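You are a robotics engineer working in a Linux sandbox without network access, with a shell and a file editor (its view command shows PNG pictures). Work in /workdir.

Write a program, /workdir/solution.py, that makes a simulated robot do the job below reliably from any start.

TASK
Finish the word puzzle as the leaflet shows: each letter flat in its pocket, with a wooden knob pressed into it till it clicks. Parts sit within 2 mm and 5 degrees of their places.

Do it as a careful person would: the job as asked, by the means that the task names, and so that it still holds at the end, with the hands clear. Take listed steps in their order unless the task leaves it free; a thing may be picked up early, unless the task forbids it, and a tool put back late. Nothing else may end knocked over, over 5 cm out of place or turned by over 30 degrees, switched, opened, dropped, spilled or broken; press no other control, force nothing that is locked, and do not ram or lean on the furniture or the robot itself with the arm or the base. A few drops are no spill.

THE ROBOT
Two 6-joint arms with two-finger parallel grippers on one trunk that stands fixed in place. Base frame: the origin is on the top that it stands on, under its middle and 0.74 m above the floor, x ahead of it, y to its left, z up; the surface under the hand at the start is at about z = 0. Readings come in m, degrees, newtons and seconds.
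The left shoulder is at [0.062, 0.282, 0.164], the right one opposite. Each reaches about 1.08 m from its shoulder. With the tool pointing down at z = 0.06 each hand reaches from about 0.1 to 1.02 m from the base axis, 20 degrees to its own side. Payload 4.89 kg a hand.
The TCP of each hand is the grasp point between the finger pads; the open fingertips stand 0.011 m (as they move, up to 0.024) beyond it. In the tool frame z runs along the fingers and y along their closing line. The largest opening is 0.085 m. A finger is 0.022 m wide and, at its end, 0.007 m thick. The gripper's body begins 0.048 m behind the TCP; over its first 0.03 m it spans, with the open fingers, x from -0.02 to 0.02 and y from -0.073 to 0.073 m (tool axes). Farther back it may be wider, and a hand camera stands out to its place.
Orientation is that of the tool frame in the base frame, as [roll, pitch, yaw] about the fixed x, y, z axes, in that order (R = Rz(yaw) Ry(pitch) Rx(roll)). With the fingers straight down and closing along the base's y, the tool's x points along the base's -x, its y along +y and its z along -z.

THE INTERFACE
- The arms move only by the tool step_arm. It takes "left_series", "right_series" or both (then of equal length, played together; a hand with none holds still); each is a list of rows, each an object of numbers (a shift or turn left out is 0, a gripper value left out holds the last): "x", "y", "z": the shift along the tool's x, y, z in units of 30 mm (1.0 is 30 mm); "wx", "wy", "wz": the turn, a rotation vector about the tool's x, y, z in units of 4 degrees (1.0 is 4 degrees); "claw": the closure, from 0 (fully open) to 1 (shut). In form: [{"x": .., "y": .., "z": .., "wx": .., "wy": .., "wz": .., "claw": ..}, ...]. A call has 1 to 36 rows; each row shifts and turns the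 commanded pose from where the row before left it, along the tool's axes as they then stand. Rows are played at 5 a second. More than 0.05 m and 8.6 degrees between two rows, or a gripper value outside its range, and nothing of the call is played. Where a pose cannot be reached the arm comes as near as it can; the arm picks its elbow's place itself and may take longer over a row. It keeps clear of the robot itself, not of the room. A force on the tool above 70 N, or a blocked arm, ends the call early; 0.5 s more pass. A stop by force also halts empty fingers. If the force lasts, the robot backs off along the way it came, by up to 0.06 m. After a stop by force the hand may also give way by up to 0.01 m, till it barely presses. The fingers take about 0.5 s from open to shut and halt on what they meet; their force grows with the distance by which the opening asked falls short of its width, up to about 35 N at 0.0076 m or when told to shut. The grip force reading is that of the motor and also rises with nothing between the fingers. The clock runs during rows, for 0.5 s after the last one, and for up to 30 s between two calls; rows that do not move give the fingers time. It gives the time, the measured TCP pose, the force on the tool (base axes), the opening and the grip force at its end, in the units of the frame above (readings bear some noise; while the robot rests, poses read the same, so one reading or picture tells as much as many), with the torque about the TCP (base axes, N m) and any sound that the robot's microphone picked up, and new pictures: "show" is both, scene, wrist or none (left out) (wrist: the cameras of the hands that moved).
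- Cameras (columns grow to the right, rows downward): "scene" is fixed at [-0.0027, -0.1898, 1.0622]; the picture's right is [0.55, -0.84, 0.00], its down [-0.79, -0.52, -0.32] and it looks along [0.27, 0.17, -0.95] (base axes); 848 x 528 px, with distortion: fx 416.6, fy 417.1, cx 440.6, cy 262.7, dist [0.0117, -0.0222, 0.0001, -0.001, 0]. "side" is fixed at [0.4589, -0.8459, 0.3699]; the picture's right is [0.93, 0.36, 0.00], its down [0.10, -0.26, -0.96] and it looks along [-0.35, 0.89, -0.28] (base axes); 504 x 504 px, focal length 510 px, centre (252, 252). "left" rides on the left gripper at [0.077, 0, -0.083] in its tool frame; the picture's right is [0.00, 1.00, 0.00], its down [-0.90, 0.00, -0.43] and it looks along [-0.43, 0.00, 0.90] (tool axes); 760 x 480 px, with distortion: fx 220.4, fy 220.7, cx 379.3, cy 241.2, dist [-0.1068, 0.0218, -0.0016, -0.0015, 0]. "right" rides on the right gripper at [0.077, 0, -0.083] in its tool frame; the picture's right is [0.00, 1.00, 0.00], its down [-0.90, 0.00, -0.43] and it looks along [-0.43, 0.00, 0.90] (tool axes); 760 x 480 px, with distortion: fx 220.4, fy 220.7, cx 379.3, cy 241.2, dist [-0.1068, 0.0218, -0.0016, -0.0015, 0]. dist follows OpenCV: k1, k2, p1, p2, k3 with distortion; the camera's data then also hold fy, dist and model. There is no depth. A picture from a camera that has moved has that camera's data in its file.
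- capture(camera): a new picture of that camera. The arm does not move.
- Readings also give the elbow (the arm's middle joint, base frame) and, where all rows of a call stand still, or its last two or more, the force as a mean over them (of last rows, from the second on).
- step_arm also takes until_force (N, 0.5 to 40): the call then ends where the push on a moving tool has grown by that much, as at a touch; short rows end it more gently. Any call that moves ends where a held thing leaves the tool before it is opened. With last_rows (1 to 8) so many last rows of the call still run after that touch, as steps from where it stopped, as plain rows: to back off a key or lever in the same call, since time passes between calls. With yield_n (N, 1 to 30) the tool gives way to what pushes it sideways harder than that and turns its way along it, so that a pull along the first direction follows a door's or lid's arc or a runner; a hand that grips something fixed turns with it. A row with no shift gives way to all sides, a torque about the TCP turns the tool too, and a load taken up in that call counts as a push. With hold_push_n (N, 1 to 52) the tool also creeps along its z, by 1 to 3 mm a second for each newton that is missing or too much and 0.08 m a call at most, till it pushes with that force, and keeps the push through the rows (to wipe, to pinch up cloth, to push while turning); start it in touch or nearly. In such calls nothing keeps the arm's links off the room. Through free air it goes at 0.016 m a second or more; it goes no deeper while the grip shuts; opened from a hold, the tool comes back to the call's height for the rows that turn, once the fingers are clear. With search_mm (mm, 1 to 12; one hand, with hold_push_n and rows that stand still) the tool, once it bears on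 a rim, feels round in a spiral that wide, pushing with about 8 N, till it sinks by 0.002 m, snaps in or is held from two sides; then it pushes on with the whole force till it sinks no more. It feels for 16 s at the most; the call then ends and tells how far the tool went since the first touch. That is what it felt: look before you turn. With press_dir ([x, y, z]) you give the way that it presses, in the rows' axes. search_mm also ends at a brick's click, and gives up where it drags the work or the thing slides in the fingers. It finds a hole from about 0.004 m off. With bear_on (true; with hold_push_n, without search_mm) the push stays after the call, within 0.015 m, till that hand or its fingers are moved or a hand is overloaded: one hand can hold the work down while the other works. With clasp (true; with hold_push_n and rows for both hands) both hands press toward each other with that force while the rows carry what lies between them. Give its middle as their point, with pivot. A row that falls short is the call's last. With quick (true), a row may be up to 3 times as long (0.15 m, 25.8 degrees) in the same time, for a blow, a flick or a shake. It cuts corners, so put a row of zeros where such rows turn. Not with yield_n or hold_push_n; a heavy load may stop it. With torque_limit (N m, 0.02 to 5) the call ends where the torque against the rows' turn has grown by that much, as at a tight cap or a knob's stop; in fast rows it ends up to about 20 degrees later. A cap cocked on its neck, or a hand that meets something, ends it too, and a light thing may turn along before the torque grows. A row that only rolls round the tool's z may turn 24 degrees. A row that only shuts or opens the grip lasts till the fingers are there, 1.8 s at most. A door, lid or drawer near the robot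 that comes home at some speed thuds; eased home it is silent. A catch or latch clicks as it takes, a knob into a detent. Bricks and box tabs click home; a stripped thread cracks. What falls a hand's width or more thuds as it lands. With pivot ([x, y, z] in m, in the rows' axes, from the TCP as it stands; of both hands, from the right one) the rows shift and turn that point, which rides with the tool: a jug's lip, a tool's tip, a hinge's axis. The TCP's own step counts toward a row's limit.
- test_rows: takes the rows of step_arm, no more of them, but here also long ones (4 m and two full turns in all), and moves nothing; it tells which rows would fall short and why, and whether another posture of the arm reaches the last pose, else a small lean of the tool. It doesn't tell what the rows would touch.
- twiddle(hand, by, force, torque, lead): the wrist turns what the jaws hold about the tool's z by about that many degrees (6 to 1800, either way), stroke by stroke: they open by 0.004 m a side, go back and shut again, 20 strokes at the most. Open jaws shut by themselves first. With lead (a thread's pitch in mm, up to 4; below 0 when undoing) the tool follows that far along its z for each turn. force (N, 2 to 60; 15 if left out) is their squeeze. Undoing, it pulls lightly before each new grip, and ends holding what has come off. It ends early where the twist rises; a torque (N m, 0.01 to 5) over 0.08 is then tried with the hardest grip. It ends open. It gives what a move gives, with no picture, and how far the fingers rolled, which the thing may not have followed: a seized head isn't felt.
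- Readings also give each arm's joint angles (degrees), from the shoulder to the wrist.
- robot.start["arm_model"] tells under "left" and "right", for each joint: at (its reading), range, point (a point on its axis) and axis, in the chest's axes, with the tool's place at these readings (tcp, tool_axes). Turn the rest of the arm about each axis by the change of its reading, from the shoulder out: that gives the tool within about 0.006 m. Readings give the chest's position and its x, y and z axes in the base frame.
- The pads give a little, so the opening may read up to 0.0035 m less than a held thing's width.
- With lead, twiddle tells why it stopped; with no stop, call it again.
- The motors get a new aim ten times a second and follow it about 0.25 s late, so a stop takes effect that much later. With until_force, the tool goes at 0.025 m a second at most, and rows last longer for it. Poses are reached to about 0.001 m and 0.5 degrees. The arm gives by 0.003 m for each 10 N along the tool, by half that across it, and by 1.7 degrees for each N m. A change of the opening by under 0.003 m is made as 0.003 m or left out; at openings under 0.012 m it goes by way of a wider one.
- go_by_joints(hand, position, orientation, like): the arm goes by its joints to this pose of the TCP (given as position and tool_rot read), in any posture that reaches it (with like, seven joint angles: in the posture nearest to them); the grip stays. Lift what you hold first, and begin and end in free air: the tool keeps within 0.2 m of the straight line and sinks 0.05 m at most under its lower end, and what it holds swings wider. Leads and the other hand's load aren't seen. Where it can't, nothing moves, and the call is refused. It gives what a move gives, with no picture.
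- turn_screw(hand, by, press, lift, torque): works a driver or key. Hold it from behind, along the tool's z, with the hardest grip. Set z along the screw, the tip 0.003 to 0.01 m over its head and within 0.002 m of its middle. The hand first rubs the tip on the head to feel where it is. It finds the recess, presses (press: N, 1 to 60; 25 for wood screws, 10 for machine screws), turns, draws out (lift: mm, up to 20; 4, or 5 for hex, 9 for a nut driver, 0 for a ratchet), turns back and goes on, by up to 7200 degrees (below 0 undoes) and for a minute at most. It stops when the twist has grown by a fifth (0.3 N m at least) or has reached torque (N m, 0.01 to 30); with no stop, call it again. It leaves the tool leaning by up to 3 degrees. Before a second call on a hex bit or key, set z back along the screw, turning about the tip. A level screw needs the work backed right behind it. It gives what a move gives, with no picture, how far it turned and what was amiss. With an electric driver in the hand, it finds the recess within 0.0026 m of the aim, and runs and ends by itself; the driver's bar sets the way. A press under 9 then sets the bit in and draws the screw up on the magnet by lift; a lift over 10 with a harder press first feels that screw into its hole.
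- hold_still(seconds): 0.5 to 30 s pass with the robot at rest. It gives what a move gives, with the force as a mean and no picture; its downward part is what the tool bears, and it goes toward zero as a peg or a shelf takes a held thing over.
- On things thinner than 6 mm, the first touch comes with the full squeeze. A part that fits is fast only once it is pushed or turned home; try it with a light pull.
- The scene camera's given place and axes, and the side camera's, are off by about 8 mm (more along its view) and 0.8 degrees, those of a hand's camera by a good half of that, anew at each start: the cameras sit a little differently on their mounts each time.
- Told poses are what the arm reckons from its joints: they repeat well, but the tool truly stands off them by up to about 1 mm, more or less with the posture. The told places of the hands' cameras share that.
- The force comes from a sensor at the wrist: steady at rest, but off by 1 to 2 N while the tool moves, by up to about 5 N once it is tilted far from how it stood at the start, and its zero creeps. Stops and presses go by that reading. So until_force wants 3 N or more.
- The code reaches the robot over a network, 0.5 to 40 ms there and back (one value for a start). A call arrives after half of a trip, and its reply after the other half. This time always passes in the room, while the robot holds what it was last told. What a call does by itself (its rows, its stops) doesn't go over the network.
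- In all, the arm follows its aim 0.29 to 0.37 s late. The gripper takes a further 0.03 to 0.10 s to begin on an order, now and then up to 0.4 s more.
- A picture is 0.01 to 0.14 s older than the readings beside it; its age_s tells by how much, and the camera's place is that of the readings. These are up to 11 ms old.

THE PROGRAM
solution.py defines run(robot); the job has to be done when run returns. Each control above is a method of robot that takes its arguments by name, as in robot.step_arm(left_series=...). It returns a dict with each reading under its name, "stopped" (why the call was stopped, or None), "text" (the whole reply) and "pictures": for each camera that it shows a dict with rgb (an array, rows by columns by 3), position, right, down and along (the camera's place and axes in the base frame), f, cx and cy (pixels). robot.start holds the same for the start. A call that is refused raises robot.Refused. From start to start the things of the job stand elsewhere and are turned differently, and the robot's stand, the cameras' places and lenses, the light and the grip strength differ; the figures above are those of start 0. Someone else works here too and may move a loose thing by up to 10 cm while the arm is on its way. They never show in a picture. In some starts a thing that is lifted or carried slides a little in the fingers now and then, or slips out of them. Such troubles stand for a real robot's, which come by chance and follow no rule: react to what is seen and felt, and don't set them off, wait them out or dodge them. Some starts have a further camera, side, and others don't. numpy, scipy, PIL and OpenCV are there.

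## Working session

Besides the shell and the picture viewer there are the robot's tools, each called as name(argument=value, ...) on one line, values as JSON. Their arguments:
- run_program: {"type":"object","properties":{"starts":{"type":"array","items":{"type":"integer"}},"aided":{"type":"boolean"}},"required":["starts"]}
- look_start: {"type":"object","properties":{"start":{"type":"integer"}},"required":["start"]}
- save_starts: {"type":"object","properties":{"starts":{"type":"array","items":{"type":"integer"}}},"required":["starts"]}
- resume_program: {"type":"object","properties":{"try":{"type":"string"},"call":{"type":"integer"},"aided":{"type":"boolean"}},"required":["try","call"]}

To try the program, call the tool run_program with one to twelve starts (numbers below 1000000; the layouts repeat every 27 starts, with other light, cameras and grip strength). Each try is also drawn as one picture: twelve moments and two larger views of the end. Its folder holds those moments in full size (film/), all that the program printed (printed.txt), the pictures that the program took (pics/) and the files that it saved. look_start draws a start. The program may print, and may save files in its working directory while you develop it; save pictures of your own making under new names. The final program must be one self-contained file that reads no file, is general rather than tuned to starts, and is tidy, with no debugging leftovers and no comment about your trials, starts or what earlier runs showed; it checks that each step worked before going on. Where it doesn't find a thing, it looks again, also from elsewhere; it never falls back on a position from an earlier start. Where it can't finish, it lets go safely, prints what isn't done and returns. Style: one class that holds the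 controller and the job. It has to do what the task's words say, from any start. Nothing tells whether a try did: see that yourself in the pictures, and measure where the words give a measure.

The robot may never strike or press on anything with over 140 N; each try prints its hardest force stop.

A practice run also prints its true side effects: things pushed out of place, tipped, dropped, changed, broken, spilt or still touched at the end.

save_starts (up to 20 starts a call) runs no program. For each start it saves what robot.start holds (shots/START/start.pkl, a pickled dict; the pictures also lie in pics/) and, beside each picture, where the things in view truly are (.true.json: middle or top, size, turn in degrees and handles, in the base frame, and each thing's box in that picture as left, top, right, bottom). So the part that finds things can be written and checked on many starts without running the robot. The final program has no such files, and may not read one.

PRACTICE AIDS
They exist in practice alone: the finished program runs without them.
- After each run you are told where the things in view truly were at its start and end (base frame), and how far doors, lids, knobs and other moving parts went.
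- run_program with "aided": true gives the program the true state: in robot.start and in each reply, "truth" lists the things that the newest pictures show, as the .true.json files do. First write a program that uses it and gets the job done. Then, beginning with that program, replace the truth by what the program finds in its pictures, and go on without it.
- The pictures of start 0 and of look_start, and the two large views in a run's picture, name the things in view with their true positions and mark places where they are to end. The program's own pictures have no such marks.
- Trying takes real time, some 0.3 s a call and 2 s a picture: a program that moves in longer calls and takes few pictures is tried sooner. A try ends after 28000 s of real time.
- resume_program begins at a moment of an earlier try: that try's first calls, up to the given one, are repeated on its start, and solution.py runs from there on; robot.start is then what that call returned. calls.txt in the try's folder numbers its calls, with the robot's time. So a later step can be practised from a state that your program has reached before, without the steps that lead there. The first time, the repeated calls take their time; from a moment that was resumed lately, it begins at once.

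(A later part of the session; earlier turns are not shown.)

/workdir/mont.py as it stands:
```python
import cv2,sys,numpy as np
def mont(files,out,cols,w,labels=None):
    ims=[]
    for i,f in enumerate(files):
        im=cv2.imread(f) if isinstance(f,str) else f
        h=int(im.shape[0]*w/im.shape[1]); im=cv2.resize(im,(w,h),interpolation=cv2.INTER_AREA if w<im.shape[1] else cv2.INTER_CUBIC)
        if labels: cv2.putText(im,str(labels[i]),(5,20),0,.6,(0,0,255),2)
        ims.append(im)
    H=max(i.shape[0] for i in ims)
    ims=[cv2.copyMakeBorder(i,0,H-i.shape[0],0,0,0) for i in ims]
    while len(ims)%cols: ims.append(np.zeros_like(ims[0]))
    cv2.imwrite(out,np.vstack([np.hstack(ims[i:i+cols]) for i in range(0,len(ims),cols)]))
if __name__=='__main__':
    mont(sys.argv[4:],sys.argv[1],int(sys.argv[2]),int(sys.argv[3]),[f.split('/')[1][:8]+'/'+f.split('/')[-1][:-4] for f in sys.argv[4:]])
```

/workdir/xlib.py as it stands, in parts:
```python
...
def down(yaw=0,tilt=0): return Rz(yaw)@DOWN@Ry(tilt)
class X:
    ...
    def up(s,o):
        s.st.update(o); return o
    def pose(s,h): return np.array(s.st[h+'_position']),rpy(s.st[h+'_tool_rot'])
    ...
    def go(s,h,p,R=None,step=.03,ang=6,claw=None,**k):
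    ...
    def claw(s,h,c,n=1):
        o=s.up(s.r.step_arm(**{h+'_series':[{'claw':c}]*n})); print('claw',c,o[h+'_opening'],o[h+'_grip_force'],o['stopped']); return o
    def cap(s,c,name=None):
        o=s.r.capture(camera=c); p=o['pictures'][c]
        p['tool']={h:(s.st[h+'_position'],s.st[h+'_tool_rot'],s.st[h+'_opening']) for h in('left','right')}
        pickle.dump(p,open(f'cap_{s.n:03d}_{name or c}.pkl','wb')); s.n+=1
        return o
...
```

View /workdir/v/a.png

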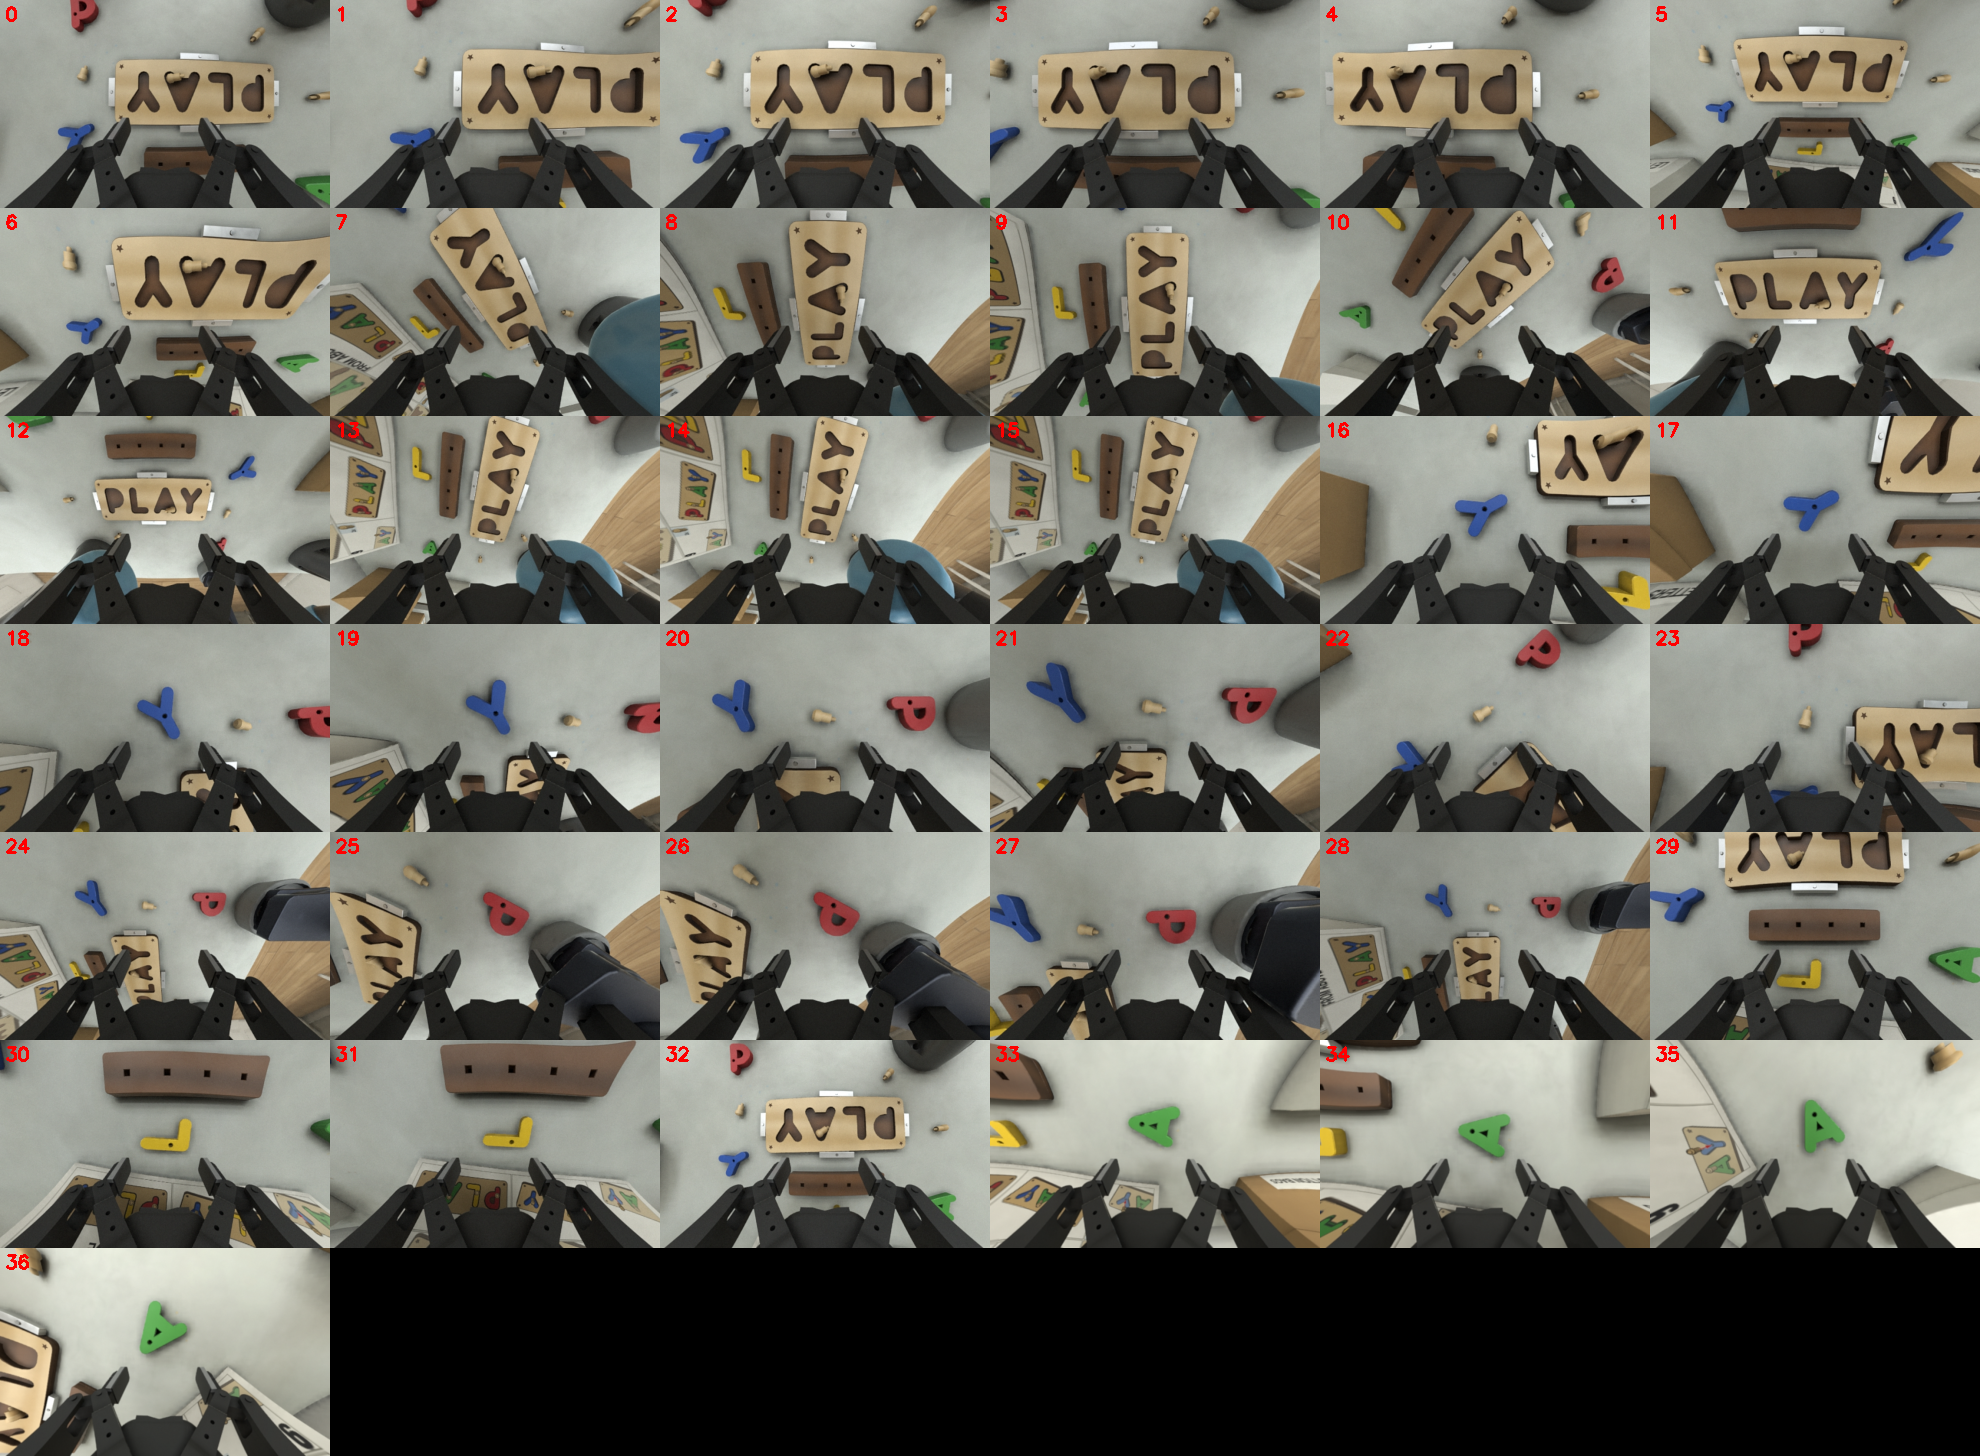

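```bash
cd /workdir; cat > dv.py <<'E'
import numpy as np, cv2, pickle, glob
from scipy.spatial.transform import Rotation as Rot
from scipy.optimize import least_squares
from xlib import *
def load(run): return [pickle.load(open(f,'rb')) for f in sorted(glob.glob(f'runs/{run}*/cap*.pkl'))]
def cam(p,c=np.zeros(6)):
    R=np.c_[p['right'],p['down'],p['along']]; U,_,V=np.linalg.svd(R); R=U@V
    return dict(p,R=R@Rot.from_rotvec(c[3:6]).as_matrix(),t=np.array(p['position'])+R@c[:3])
def proj(C,P):
    Q=(np.asarray(P)-C['t'])@C['R']; x=Q[...,0]/Q[...,2]; y=Q[...,1]/Q[...,2]
    k1,k2,p1,p2,k3=C.get('dist',np.zeros(5)); r=x*x+y*y; g=1+k1*r+k2*r*r+k3*r**3
    return np.stack([C['f']*(x*g+2*p1*x*y+p2*(r+2*x*x))+C['cx'],C.get('fy',C['f'])*(y*g+p1*(r+2*y*y)+2*p2*x*y)+C['cy']],-1)
def ortho(C,o,ex,ey,w,h,res,img=None):
    """o centre, ex image right, ey image down"""
    a=(np.arange(int(round(w/res)))+.5)*res-w/2; b=(np.arange(int(round(h/res)))+.5)*res-h/2
    P=np.array(o)+a[None,:,None]*np.array(ex)+b[:,None,None]*np.array(ey)
    uv=proj(C,P).astype(np.float32)
    return cv2.remap(C['rgb'] if img is None else img,uv[...,0],uv[...,1],cv2.INTER_CUBIC)
E
cat > cal1.py <<'E'
from dv import *
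V=load('005')
def blob(C,P,r=.007):
    im=ortho(C,P,[1,0,0],[0,1,0],2*r,2*r,.0002).astype(float).mean(2)
    n=len(im);yy,xx=np.mgrid[:n,:n];m=np.hypot(xx-n/2+.5,yy-n/2+.5)<n/2
    bg=np.percentile(im[m],75);w=np.clip(bg*.85-im,0,None)*m
    return P+np.array([((xx*w).sum()/w.sum()-n/2+.5)*.0002,((yy*w).sum()/w.sum()-n/2+.5)*.0002,0]),w.sum()/bg*.04
S=np.array([[.265+a*.044,.21+b*.134,.011] for a in(-1,1) for b in(-1,1)])
c=np.zeros(6)
for it in range(5):
    obs=[]
    for i in range(14):
        C=cam(V[i],c)
        for k,P in enumerate(S):
            Q,a=blob(C,P); Q,a=blob(C,Q,.006)
            if 4<a<11 and np.linalg.norm(Q-P)<.004: obs.append((i,k,proj(C,Q)))
    def res(x):
        S=np.c_[x[6:14].reshape(4,2),np.full(4,x[14])]
        return np.concatenate([proj(cam(V[i],x[:6]),S[k])-uv for i,k,uv in obs]+[[(x[14]-.011)*3000]])
    r=least_squares(res,np.r_[c,S[:,:2].ravel(),.011],loss='soft_l1',f_scale=.3,x_scale=1e-3)
    c=r.x[:6];S=np.c_[r.x[6:14].reshape(4,2),np.full(4,r.x[14])]
    print(len(obs),np.round(c[:3]*1e3,2),np.round(np.degrees(c[3:]),2),np.median(np.abs(r.fun)),np.sqrt(np.mean(r.fun**2)))
print(S.round(5),S.mean(0)); print(np.round(r.fun[:-1].reshape(-1,2),1).tolist())
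np.save('c005.npy',c)
from mont import mont
mont([ortho(cam(V[i],c),S.mean(0),[0,-1,0],[-1,0,0],.32,.14,.0002)[:,:,::-1].copy() for i in(2,11)],'v/a.png',1,1600)
E
python3 cal1.py
```

```text
0 [0. 0. 0.] [0. 0. 0.] 0.0 0.0
0 [0. 0. 0.] [0. 0. 0.] 0.0 0.0
0 [0. 0. 0.] [0. 0. 0.] 0.0 0.0
0 [0. 0. 0.] [0. 0. 0.] 0.0 0.0
0 [0. 0. 0.] [0. 0. 0.] 0.0 0.0
[[0.221 0.076 0.011]
 [0.221 0.344 0.011]
 [0.309 0.076 0.011]
 [0.309 0.344 0.011]] [0.265 0.21  0.011]
[]/workdir/cal1.py:7: RuntimeWarning: invalid value encountered in scalar divide
  return P+np.array([((xx*w).sum()/w.sum()-n/2+.5)*.0002,((yy*w).sum()/w.sum()-n/2+.5)*.0002,0]),w.sum()/bg*.04
```

View /workdir/v/a.png

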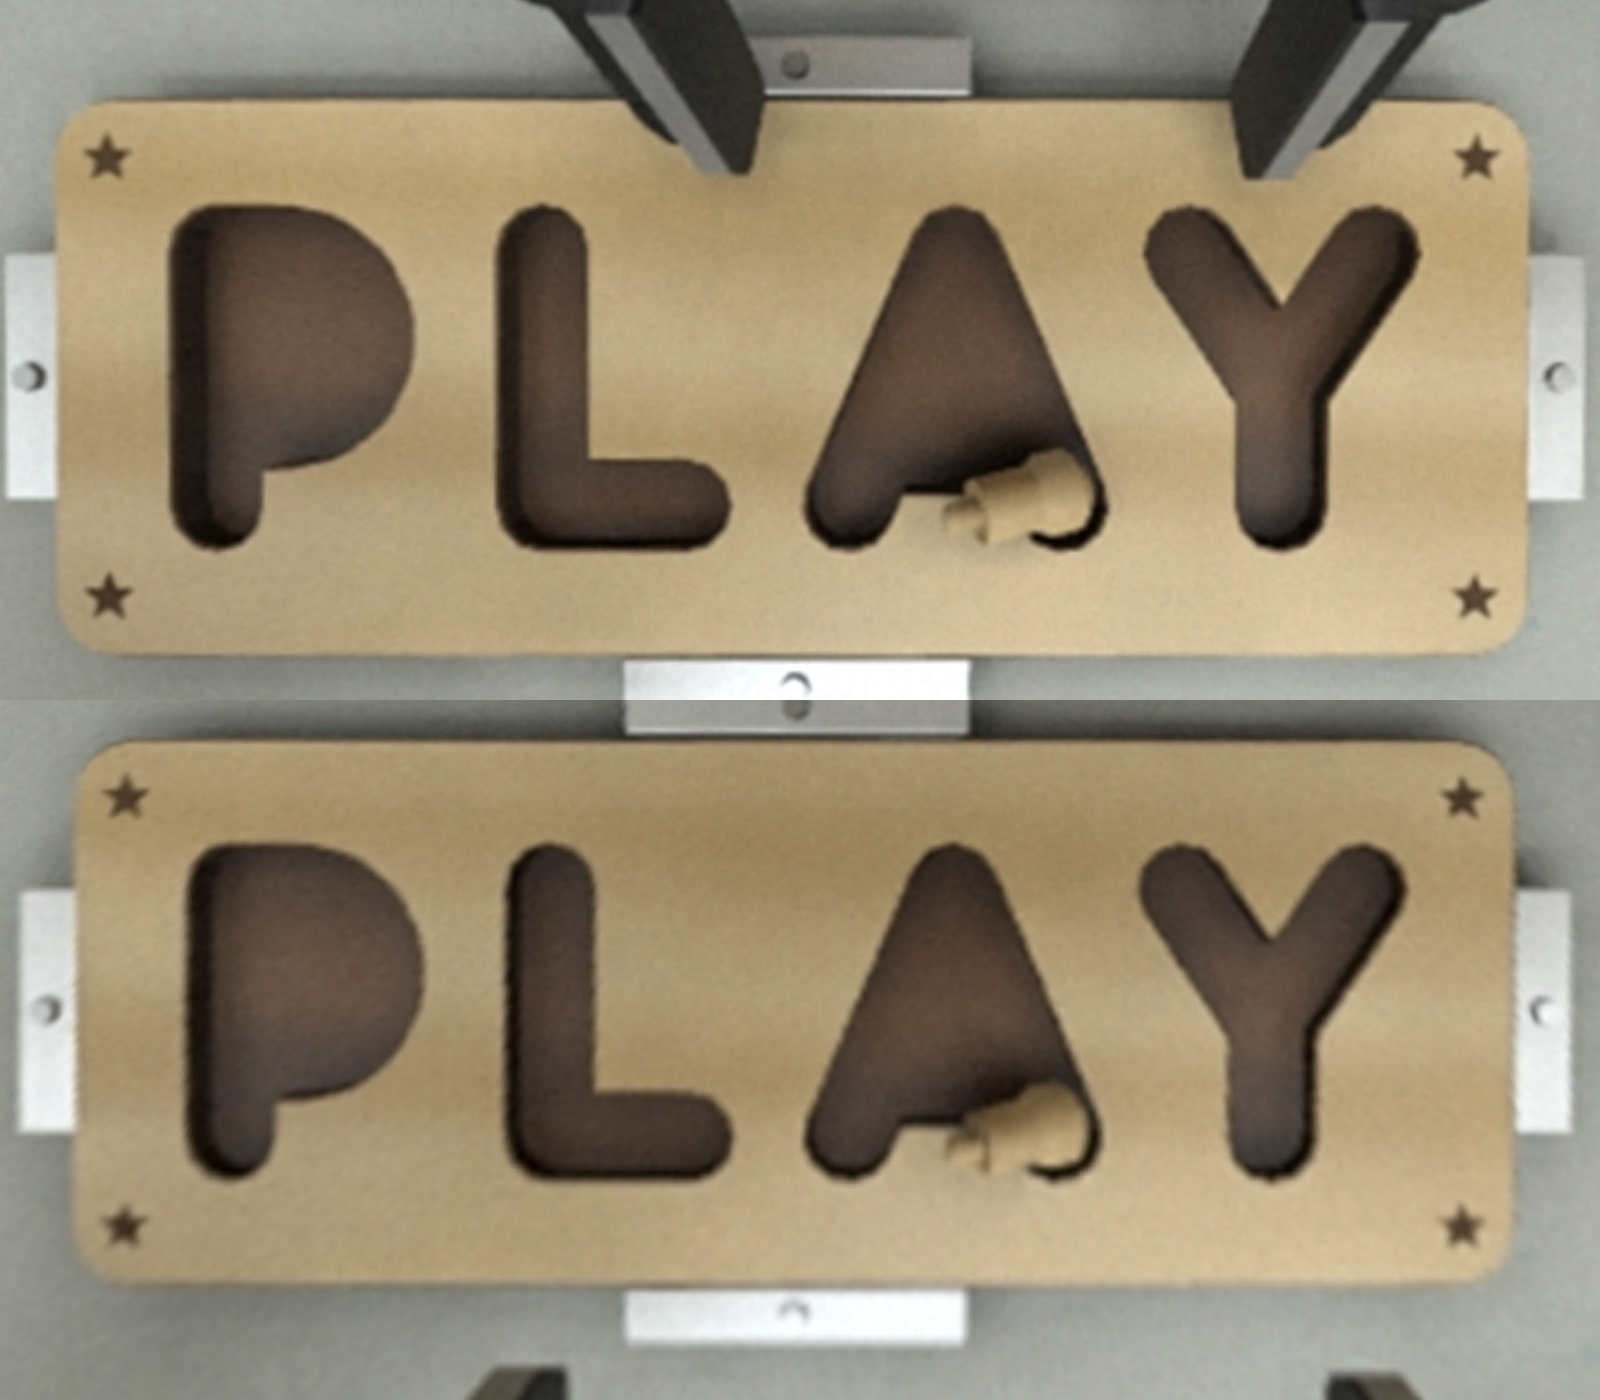

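```bash
cd /workdir; sed -i 's/if 4<a<11 and np.linalg.norm(Q-P)<.004/if 8<a<22 and np.linalg.norm(Q-P)<(.005 if it<2 else .0012)/' cal1.py; python3 cal1.py
```

```text
6 [3.36 2.38 2.13] [ 0.12 -0.08 -0.04] 3.0870523914927617e-09 3.5595152270183126e-08
24 [0.29 7.15 2.77] [ 0.58  0.05 -0.1 ] 0.20757500133345275 0.4490936084216452
32 [0.1  7.22 2.62] [ 0.42  0.05 -0.06] 0.143375455985705 0.19655373536171614
48 [0.32 6.85 2.5 ] [ 0.25  0.01 -0.09] 0.15846047368020777 0.19875415128651583
50 [0.32 6.8  2.49] [ 0.23  0.01 -0.08] 0.15665569260431766 0.20793202150608361
[[0.22287 0.07707 0.01108]
 [0.22271 0.34536 0.01108]
 [0.30886 0.07711 0.01108]
 [0.30878 0.34543 0.01108]] [0.26580533 0.2112417  0.01108057]
[[0.4, 0.2], [0.2, 0.2], [0.2, -0.4], [0.2, 0.2], [-0.2, 0.1], [-0.1, -0.0], [-0.5, 0.1], [0.3, -0.2], [-0.1, -0.1], [0.3, -0.4], [0.0, -0.1], [-0.3, -0.0], [-0.4, 0.3], [-0.4, 0.0], [-0.3, 0.3], [0.0, 0.2], [-0.1, 0.4], [-0.0, 0.1], [0.3, -0.2], [0.2, -0.3], [0.3, -0.1], [0.3, -0.1], [-0.3, -0.1], [0.0, 0.1], [0.1, -0.0], [-0.1, -0.2], [0.2, 0.1], [-0.1, 0.1], [0.2, 0.3], [-0.0, 0.0], [0.3, 0.2], [-0.1, -0.1], [0.0, -0.1], [0.1, -0.0], [0.1, 0.0], [-0.1, -0.2], [0.2, 0.0], [-0.2, -0.4], [0.2, 0.1], [-0.0, 0.1], [-0.4, -0.1], [-0.2, -0.2], [-0.4, -0.2], [0.2, 0.2], [0.2, 0.0], [0.1, -0.0], [0.1, 0.1], [0.2, 0.1], [0.3, 0.5], [0.1, -0.0]]/workdir/cal1.py:7: RuntimeWarning: invalid value encountered in scalar divide
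  return P+np.array([((xx*w).sum()/w.sum()-n/2+.5)*.0002,((yy*w).sum()/w.sum()-n/2+.5)*.0002,0]),w.sum()/bg*.04
```

```bash
cd /workdir; cat > cal2.py <<'E'
from dv import *
from mont import mont
V=load('005');c=np.load('c005.npy')
O=np.array([0.2658,0.21124,.011])
res=.0001
ims=[ortho(cam(V[i],c),O,[0,-1,0],[-1,0,0],.32,.14,res).astype(np.float32) for i in (0,2,3,5,9,11,8,10,7)]
ref=cv2.GaussianBlur(ims[1].mean(2),(0,0),2);out=[]
for im in ims:
    W=np.eye(2,3,dtype=np.float32);m=np.zeros(ref.shape,np.uint8);m[330:1120,250:2950]=1
    _,W=cv2.findTransformECC(np.clip(ref/np.percentile(ref,80),.5,.8).astype(np.float32),np.clip(cv2.GaussianBlur(im.mean(2),(0,0),2)/np.percentile(im.mean(2),80),.5,.8).astype(np.float32),W,cv2.MOTION_EUCLIDEAN,(3,30,1e-5),m,5)
    print(W[:,2],W[0,1]); out.append(cv2.warpAffine(im,W,ref.shape[::-1],flags=cv2.INTER_CUBIC+cv2.WARP_INVERSE_MAP))
A=np.median(out,0);np.save('boardavg.npy',A.astype(np.uint8))
g=cv2.GaussianBlur(A.mean(2),(0,0),1.5)
thr=(cv2.dilate(g,np.ones((31,31)))+cv2.erode(g,np.ones((31,31))))/2
m=((g<thr)&(cv2.dilate(g,np.ones((31,31)))>130)&(cv2.erode(g,np.ones((31,31)))<90))|(g<85)
cs,_=cv2.findContours(m.astype(np.uint8),cv2.RETR_LIST,cv2.CHAIN_APPROX_NONE)
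pk=[]
for k in cs:
    if 80000<cv2.contourArea(k)<400000:
        P=(k[:,0]+.5-[1600,700])*[.1,-.1]; pk.append(P); print(P.min(0),P.max(0))
pickle.dump(sorted(pk,key=lambda p:p[0,0]),open('pk.pkl','wb'))
print('profile',[ (i,int(g[700,i])) for i in range(130,170,4)],[ (i,int(g[i,900])) for i in range(130,170,4)])
# letters
L={'P':((.113,-.002),92,[25,27,21]),'L':((.456,.186),177,[29,30,31]),'Y':((.342,-.01),-152,[16,18,19]),'A':((.445,.444),171,[33,34,35])}
t=[]
for n,(xy,a,vs) in L.items():
    a=np.radians(a);ex=np.array([np.cos(a),np.sin(a),0]);ey=np.array([np.sin(a),-np.cos(a),0])
    for i in vs:
        im=ortho(cam(V[i],c if n!='A' else np.zeros(6)),[*xy,.011],ex,ey,.08,.08,.0002)[:,:,::-1].copy()
        for k in range(0,400,50): im[k,::5]=255; im[::5,k]=255
        t.append(im)
mont(t,'v/a.png',6,320)
t=[]
for i in (20,21,22,23,16,25):
    a=np.radians(-126-90+180);ex=np.array([np.cos(a),np.sin(a),0])
    t.append(ortho(cam(V[i],c),[.23,.002,.006],[1,0,0],[0,-1,0],.04,.04,.0001)[:,:,::-1].copy())
mont(t,'v/b.png',6,320)
cv2.imwrite('v/a.png',np.vstack([cv2.imread('v/a.png'),cv2.imread('v/b.png')]))
E
python3 cal2.py
```

```text
[1.7273667 2.4489272] -0.000121555146
[0.00013275 0.00015952] -1.0989706e-07
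[-3.0982563  2.448757 ] 0.00022253531
[ 1.6648494 -1.4003159] -0.00034527917
[-0.77361816 -2.0203207 ] -0.0010296217
[0.854769  0.8524836] 3.541763e-05
[ 1.2963234 -3.4495888] -0.0014789938
[-1.062546  -1.8448737] -0.0013045239
[-0.8999242  -0.17643633] -0.00030449335
[  2.35 -33.75] [62.05 33.95]
[-57.95 -33.95] [-11.95  33.95]
[-122.05  -33.85] [-74.15  33.95]
[ 69.15 -33.75] [123.05  34.05]
profile [(130, 119), (134, 144), (138, 172), (142, 186), (146, 191), (150, 186), (154, 174), (158, 160), (162, 152), (166, 143)] [(130, 99), (134, 97), (138, 93), (142, 91), (146, 91), (150, 99), (154, 111), (158, 123), (162, 136), (166, 145)]
```

View /workdir/v/a.png

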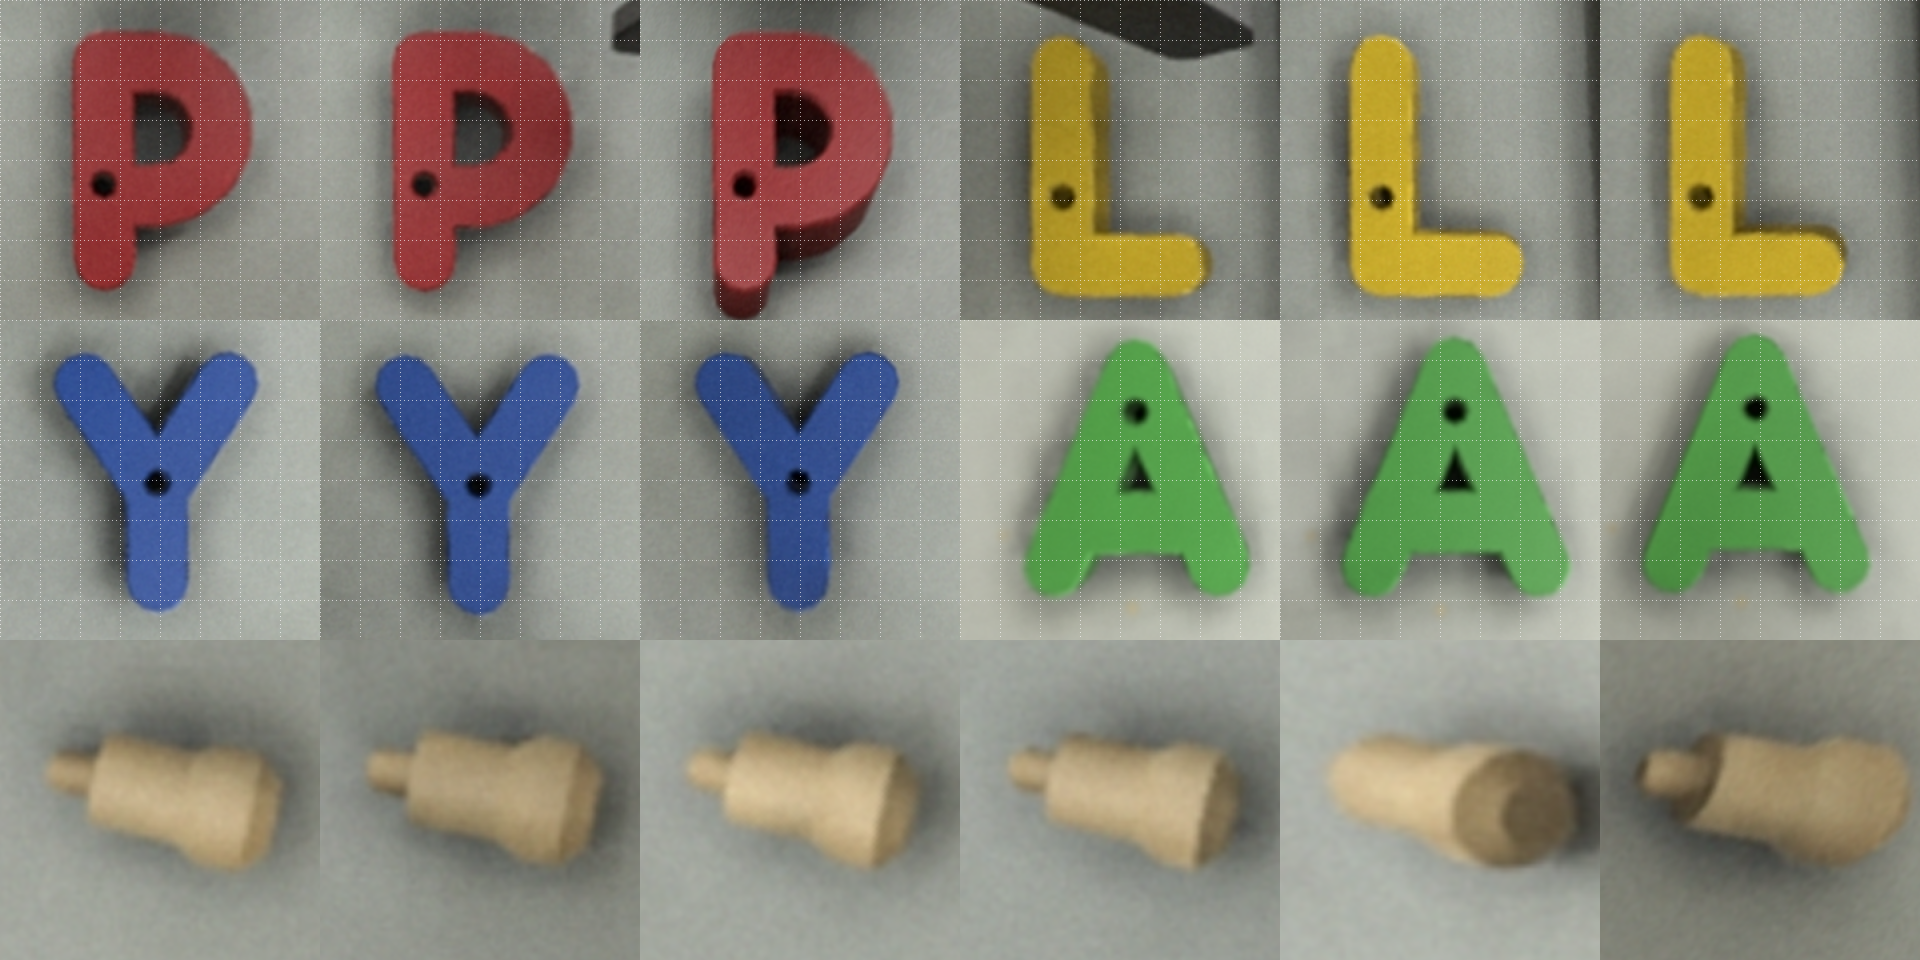

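```bash
cd /workdir; cat > cal3.py <<'E'
from dv import *
pk=pickle.load(open('pk.pkl','rb'))
def sd(P,lines):
    d=np.full(len(P),1e9)
    for L in lines:
        L=np.array(L,float)
        for a,b in zip(L[:-1],L[1:]):
            t=np.clip((P-a)@(b-a)/((b-a)@(b-a)+1e-12),0,1); d=np.minimum(d,np.linalg.norm(P-a-t[:,None]*(b-a),axis=1))
    return d
def mP(x0,y0,h,xa,rx,yb):
    a=np.linspace(np.pi/2,-np.pi/2,25);ry=(h-yb)/2
    return [[(x0,y0-h),(x0,y0+h)]+[(x0+xa+rx*np.cos(t),y0+h-ry+ry*np.sin(t)) for t in a]+[(x0,y0+yb)]]
def mL(x0,y0,h,w): return [[(x0,y0+h),(x0,y0-h),(x0+w,y0-h)]]
def mA(x0,y0,h,w,yb):
    f=(h-yb)/(2*h); return [[(x0-w,y0-h),(x0,y0+h),(x0+w,y0-h)],[(x0-w*f,y0+yb),(x0+w*f,y0+yb)]]
def mY(x0,y0,h,w,yj): return [[(x0-w,y0+h),(x0,y0+yj),(x0+w,y0+h)],[(x0,y0+yj),(x0,y0-h)]]
M={'P':(mP,[-113,0,25,13,17,-9]),'L':(mL,[-49,0,25,28]),'A':(mA,[32,0,25,21,-14]),'Y':(mY,[96,0,25,18,-2])}
for (n,(f,x0)),P in zip(M.items(),pk):
    if n=='A': P=P[~((P[:,0]>28)&(P[:,1]<-10))]
    r=least_squares(lambda x:sd(P,f(*x[1:]))-x[0],[9]+x0,loss='soft_l1',f_scale=.1); print('pocket',n,r.x.round(2),r.fun.std().round(3))
V=load('005');c=np.load('c005.npy')
L={'P':((.113,-.002),92,[25,26,27]),'L':((.456,.186),177,[30,31]),'Y':((.342,-.01),-152,[16,18,19]),'A':((.445,.444),171,[33,34,35,36])}
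for n,(xy,a,vs) in L.items():
    a=np.radians(a);ex=np.array([np.cos(a),np.sin(a),0]);ey=np.array([np.sin(a),-np.cos(a),0])
    for i in vs:
        C=cam(V[i],c if n!='A' else np.zeros(6))
        im=cv2.GaussianBlur(ortho(C,[*xy,.011],ex,ey,.08,.08,.0001).astype(np.float32),(0,0),1.5)
        R,G,B=im[...,0],im[...,1],im[...,2]
        s={'P':R-G,'L':(R+G)/2-B,'A':G-(R+B)/2,'Y':B-R}[n]
        hi=np.percentile(s,88);lo=np.percentile(s,30)
        cs,_=cv2.findContours((s>(hi+lo)/2).astype(np.uint8),cv2.RETR_LIST,cv2.CHAIN_APPROX_NONE)
        cs=[(k[:,0]+.5-400)*[.1,-.1] for k in cs if len(k)>100]; cs.sort(key=lambda k:-len(k))
        rnd=min(cs[1:],key=lambda k:np.linalg.norm(k-k.mean(0),axis=1).std())
        P=np.vstack([k for k in cs if k is not rnd])
        cp=np.array([(C['t']-[*xy,0])@ex,-(C['t']-[*xy,0])@ey])*1e3
        f,x0=M[n];x0=list(x0);x0[0]={'P':-14,'L':-14,'A':0,'Y':0}[n]
        rot=lambda t:np.array([[np.cos(t),-np.sin(t)],[np.sin(t),np.cos(t)]])
        x=np.array([7.7,0]+x0)
        for it in range(2):
            g=np.stack([sd((P+e)@rot(x[1]),f(*x[2:]))-sd(P@rot(x[1]),f(*x[2:])) for e in([.01,0],[0,.01])],1)*100
            ok=((cp-P)*g).sum(1)<5
            r=least_squares(lambda x:sd(P[ok]@rot(x[1]),f(*x[2:]))-x[0],x,loss='soft_l1',f_scale=.1);x=r.x
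        print(n,i,x.round(2),r.fun.std().round(2),'hole',(rnd.mean(0)@rot(x[1])-x[2:4]).round(2),np.linalg.norm(rnd-rnd.mean(0),axis=1).mean().round(2))
E
python3 cal3.py
```

```text
pocket P [ 8.9900e+00 -1.1291e+02  8.0000e-02  2.4770e+01  1.2720e+01  1.7110e+01
 -8.9900e+00] 0.119
pocket L [ 8.990e+00 -4.883e+01 -3.000e-02  2.485e+01  2.773e+01] 0.1
pocket A [  9.07  32.18   0.15  24.66  20.86 -14.01] 0.092
pocket Y [ 8.98 96.1   0.18 24.76 17.88 -2.17] 0.086
P 25 [ 7.720e+00  1.000e-02 -1.397e+01 -1.800e-01  2.446e+01  1.207e+01
  1.717e+01 -8.770e+00] 0.13 hole [-0.06 -5.88] 2.81
P 26 [  7.74   0.   -14.04  -0.31  24.55  11.75  17.54  -8.9 ] 0.13 hole [-0.18 -5.92] 2.73
P 27 [ 7.730e+00  1.000e-02 -1.396e+01 -2.900e-01  2.458e+01  1.216e+01
  1.703e+01 -8.740e+00] 0.11 hole [ 0.03 -5.81] 2.78
L 30 [  7.85  -0.   -14.44  -1.52  24.55  27.26] 0.1 hole [-0.   -7.96] 2.6
L 31 [  8.13   0.   -14.15  -1.42  24.26  26.9 ] 0.1 hole [-0.41 -7.89] 2.49
Y 16 [ 7.620e+00  1.000e-02 -7.600e-01 -6.300e-01  2.459e+01  1.771e+01
 -2.130e+00] 0.11 hole [ 0.12 -0.18] 2.84
Y 18 [ 7.660e+00  1.000e-02 -4.800e-01 -1.200e+00  2.461e+01  1.778e+01
 -2.160e+00] 0.13 hole [ 0.09 -0.03] 2.69
Y 19 [ 7.680e+00  1.000e-02 -5.100e-01 -3.700e-01  2.442e+01  1.763e+01
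 -2.340e+00] 0.13 hole [ 0.16 -0.17] 2.58
A 33 [ 7.660e+00  1.000e-02  4.160e+00  3.000e+00  2.421e+01  2.039e+01
 -1.381e+01] 0.13 hole [-0.05 14.09] 2.8
A 34 [ 7.760e+00  1.000e-02  3.800e+00  3.220e+00  2.439e+01  2.060e+01
 -1.372e+01] 0.14 hole [1.0e-02 1.4e+01] 2.78
A 35 [ 7.720e+00  1.000e-02 -1.090e+00  4.200e+00  2.428e+01  2.052e+01
 -1.380e+01] 0.15 hole [ 0.18 13.83] 2.81
A 36 [  7.69   0.     5.23  -1.84  24.22  20.59 -13.58] 0.15 hole [ 0.28 14.07] 2.81
```

```bash
cd /workdir
cat > body.py <<'E'
def run(robot):
    x=X(robot)
    h='right'
    def show(t,o):
        print(t,o[h+'_position'],o[h+'_tool_rot'],o[h+'_wrist_force'],o[h+'_opening'],o['time_s'],o['stopped'])
    def rows(r,**k): return x.up(robot.step_arm(right_series=r,**k))
    x.go(h,[.33,-.10,.25]); x.go(h,[.28,-.10,.06],down())
    show('a',x.st)
    for i in range(2): show('hold',x.up(robot.hold_still(seconds=.5)))
    for i in range(4): show('zero',rows([{}]))
    for i in range(4): show('y+.3mm',rows([{'y':.01}]))
    for i in range(3): show('y-1mm',rows([{'y':-1/30}]))
    for i in range(3): show('x+1mm,still',rows([{'x':1/30},{},{}]))
    for i in range(3): show('z-10mm/z+10',rows([{'z':-1/3},{'z':1/3},{},{}]))
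    show('claw',rows([{'claw':1}]))
    for p in ([.28,-.10],[.265,.225],[.27,.30],[.385,.21],[.342,-.0]):
        x.go(h,[*x.pose(h)[0][:2],.07]); x.go(h,[*p,.07],down(90 if p[1]>.2 and p[0]<.3 else 0))
        o=rows([{'z':.1}]*18,until_force=4); show('touch',o)
        o=x.up(robot.hold_still(seconds=.5)); show('  then',o)
        show('zero',rows([{}]))
        o=rows([{'z':-.01}]); show(' up.3',o)
        o=rows([{'z':-.01}]); show(' up.3',o)
        o=rows([{'z':-.01}]); show(' up.3',o)
    x.go(h,[.342,0,.07]); x.go(h,[.28,-.10,.06],down())
    o=rows([{'z':.1}]*18,until_force=4); show('touch',o); print(o['text'].split('left_')[0])
    o=rows([{}]*5,hold_push_n=20); show('push',o); print(o['text'].split('left_')[0])
    o=rows([{}]*5); show('zero',o)
    x.go(h,[.28,-.10,.1],down())
    for c in (0,.2,.4,.6,.8,.9): x.claw(h,c)
    o=robot.test_rows(right_series=[{'x':9},{'y':3}]); print(o)
    o=robot.test_rows(right_series=[{'x':1},{'y':3}]); print(o)
    o=robot.test_rows(right_series=[{'x':-30},{'y':3}]); print(o)
    o=robot.test_rows(left_series=[{'x':6},{'z':10}]); print(o)
    x.go(h,[.35,-.10,.2],down(0))
    x.go('left',[.4,.1,.25],down(-90,-60)); x.cap('left');x.cap('right')
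E
cat xlib.py body.py > solution.py
```

```text
(no output)
```

run_program(starts=[1], aided=true)

```text
start 1: the program ran to its end; ended at 105 s after 82 calls; force stops 0; side effects: none; picture: runs/006_start1/film.png
truly, at the start (base frame, m): red letter middle [0.113, -0.002, 0.006], turned 92.0 degrees; yellow letter middle [0.456, 0.186, 0.006], turned 177.0 degrees; green letter middle [0.445, 0.444, 0.006], turned 171.0 degrees; blue letter middle [0.342, -0.01, 0.006], turned -152.0 degrees; wooden knob middle [0.23, 0.002, 0.006], turned -126.0 degrees; wooden knob middle [0.154, 0.325, 0.006], turned -108.0 degrees; wooden knob middle [0.243, 0.166, 0.016], turned -32.0 degrees; wooden knob middle [0.271, 0.448, 0.006], turned -148.0 degrees; leaflet middle [0.629, 0.234, 0.133], turned -98.0 degrees; knob block middle [0.385, 0.21, 0.009], turned -90.0 degrees; white supply box middle [0.35, 0.71, 0.028], turned -87.0 degrees; puzzle board middle [0.265, 0.21, 0.006], turned -90.0 degrees; brown supply box middle [0.62, 0.73, 0.05], turned -85.0 degrees; brown supply box middle [0.36, -0.29, 0.028], turned -94.0 degrees
truly, at the end (base frame, m): red letter middle [0.113, -0.002, 0.006], turned 92.0 degrees; yellow letter middle [0.456, 0.186, 0.006], turned 177.0 degrees; green letter middle [0.445, 0.444, 0.006], turned 171.0 degrees; blue letter middle [0.342, -0.01, 0.006], turned -152.0 degrees; wooden knob middle [0.23, 0.002, 0.006], turned -126.0 degrees; wooden knob middle [0.154, 0.325, 0.006], turned -108.0 degrees; wooden knob middle [0.281, 0.182, 0.012], turned 72.0 degrees; wooden knob middle [0.271, 0.448, 0.006], turned -148.0 degrees; brown supply box middle [0.36, -0.29, 0.028], turned -94.0 degrees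; knob block middle [0.385, 0.21, 0.009], turned -90.0 degrees; puzzle board middle [0.265, 0.21, 0.006], turned -90.0 degrees; leaflet middle [0.629, 0.234, 0.133], turned -98.0 degrees; white supply box middle [0.61, -0.32, 0.05], turned -92.0 degrees
the tool turned by [-11.0, 11.0, 0.0] degrees about the base axes)", 'truth': [{'name': 'red letter', 'centre': [0.113, -0.002, 0.006], 'size': [0.045, 0.066, 0.011], 'yaw': 92.0, 'tilt': 0, 'foot_top_z': [0.0, 0.011]}, {'name': 'yellow letter', 'centre': [0.456, 0.186, 0.006], 'size': [0.044, 0.066, 0.011], 'yaw': 177.0, 'tilt': 0, 'foot_top_z': [0.0, 0.011]}, {'name': 'green letter', 'centre': [0.445, 0.444, 0.006], 'size': [0.057, 0.066, 0.011], 'yaw': 171.0, 'tilt': 0, 'foot_top_z': [0.0, 0.011]}, {'name': 'blue letter', 'centre': [0.342, -0.01, 0.006], 'size': [0.052, 0.066, 0.011], 'yaw': -152.0, 'tilt': 0, 'foot_top_z': [0.0, 0.011]}, {'name': 'wooden knob', 'centre': [0.23, 0.002, 0.006], 'size': [0.015, 0.015, 0.028], 'yaw': -126.0, 'tilt': 83, 'foot_top_z': [-0.004, 0.017]}, {'name': 'wooden knob', 'centre': [0.154, 0.325, 0.006], 'size': [0.015, 0.015, 0.028], 'yaw': -108.0, 'tilt': 83, 'foot_top_z': [-0.004, 0.017]}, {'name': 'wooden knob', 'centre': [0.281, 0.182, 0.012], 'size': [0.015, 0.015, 0.028], 'yaw': 72.0, 'tilt': 83, 'foot_top_z': [0.001, 0.023]}, {'name': 'wooden knob', 'centre': [0.271, 0.448, 0.006], 'size': [0.015, 0.015, 0.028], 'yaw': -148.0, 'tilt': 83, 'foot_top_z': [-0.004, 0.017]}, {'name': 'brown supply box', 'centre': [0.36, -0.29, 0.028], 'size': [0.19, 0.13, 0.055], 'yaw': -94.0, 'tilt': 0, 'foot_top_z': [0.0, 0.055]}, {'name': 'puzzle board', 'centre': [0.265, 0.21, 0.006], 'size': [0.29, 0.11, 0.011], 'yaw': -90.0, 'tilt': 0, 'foot_top_z': [0.0, 0.011]}, {'name': 'knob block', 'centre':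 [0.385, 0.21, 0.009], 'size': [0.19, 0.044, 0.017], 'yaw': -90.0, 'tilt': 0, 'foot_top_z': [0.0, 0.017]}, {'name': 'white supply box', 'centre': [0.35, 0.71, 0.028], 'size': [0.19, 0.13, 0.055], 'yaw': -87.0, 'tilt': 0, 'foot_top_z': [0.0, 0.055]}, {'name': 'white supply box', 'centre': [0.61, -0.32, 0.05], 'size': [0.2, 0.15, 0.1], 'yaw': -92.0, 'tilt': 0, 'foot_top_z': [0.0, 0.1]}, {'name': 'brown supply box', 'centre': [0.62, 0.73, 0.05], 'size': [0.2, 0.15, 0.1], 'yaw': -85.0, 'tilt': 0, 'foot_top_z': [0.0, 0.1]}, {'name': 'leaflet', 'centre': [0.629, 0.234, 0.133], 'size': [0.42, 0.193, 0.265], 'yaw': -98.0, 'tilt': 0, 'foot_top_z': [0.0, 0.265]}], 'pictures': {}}
right -> [ 0.35 -0.1   0.2 ] err mm [-0.3 -0.2 -0.3] deg 0.41 F [-0.4, 0.0, -0.4] q [29.8, -7.4, 0.0, 118.8, 111.4, 90.1, 30.2] t 100.9
left -> [0.4  0.1  0.25] err mm [-1.1 -0.4  0.2] deg 0.26 F [-1.6, -0.5, -0.2] q [-4.1, -15.2, 0.0, 134.5, 112.5, 30.0, -98.0] t 105.2
```

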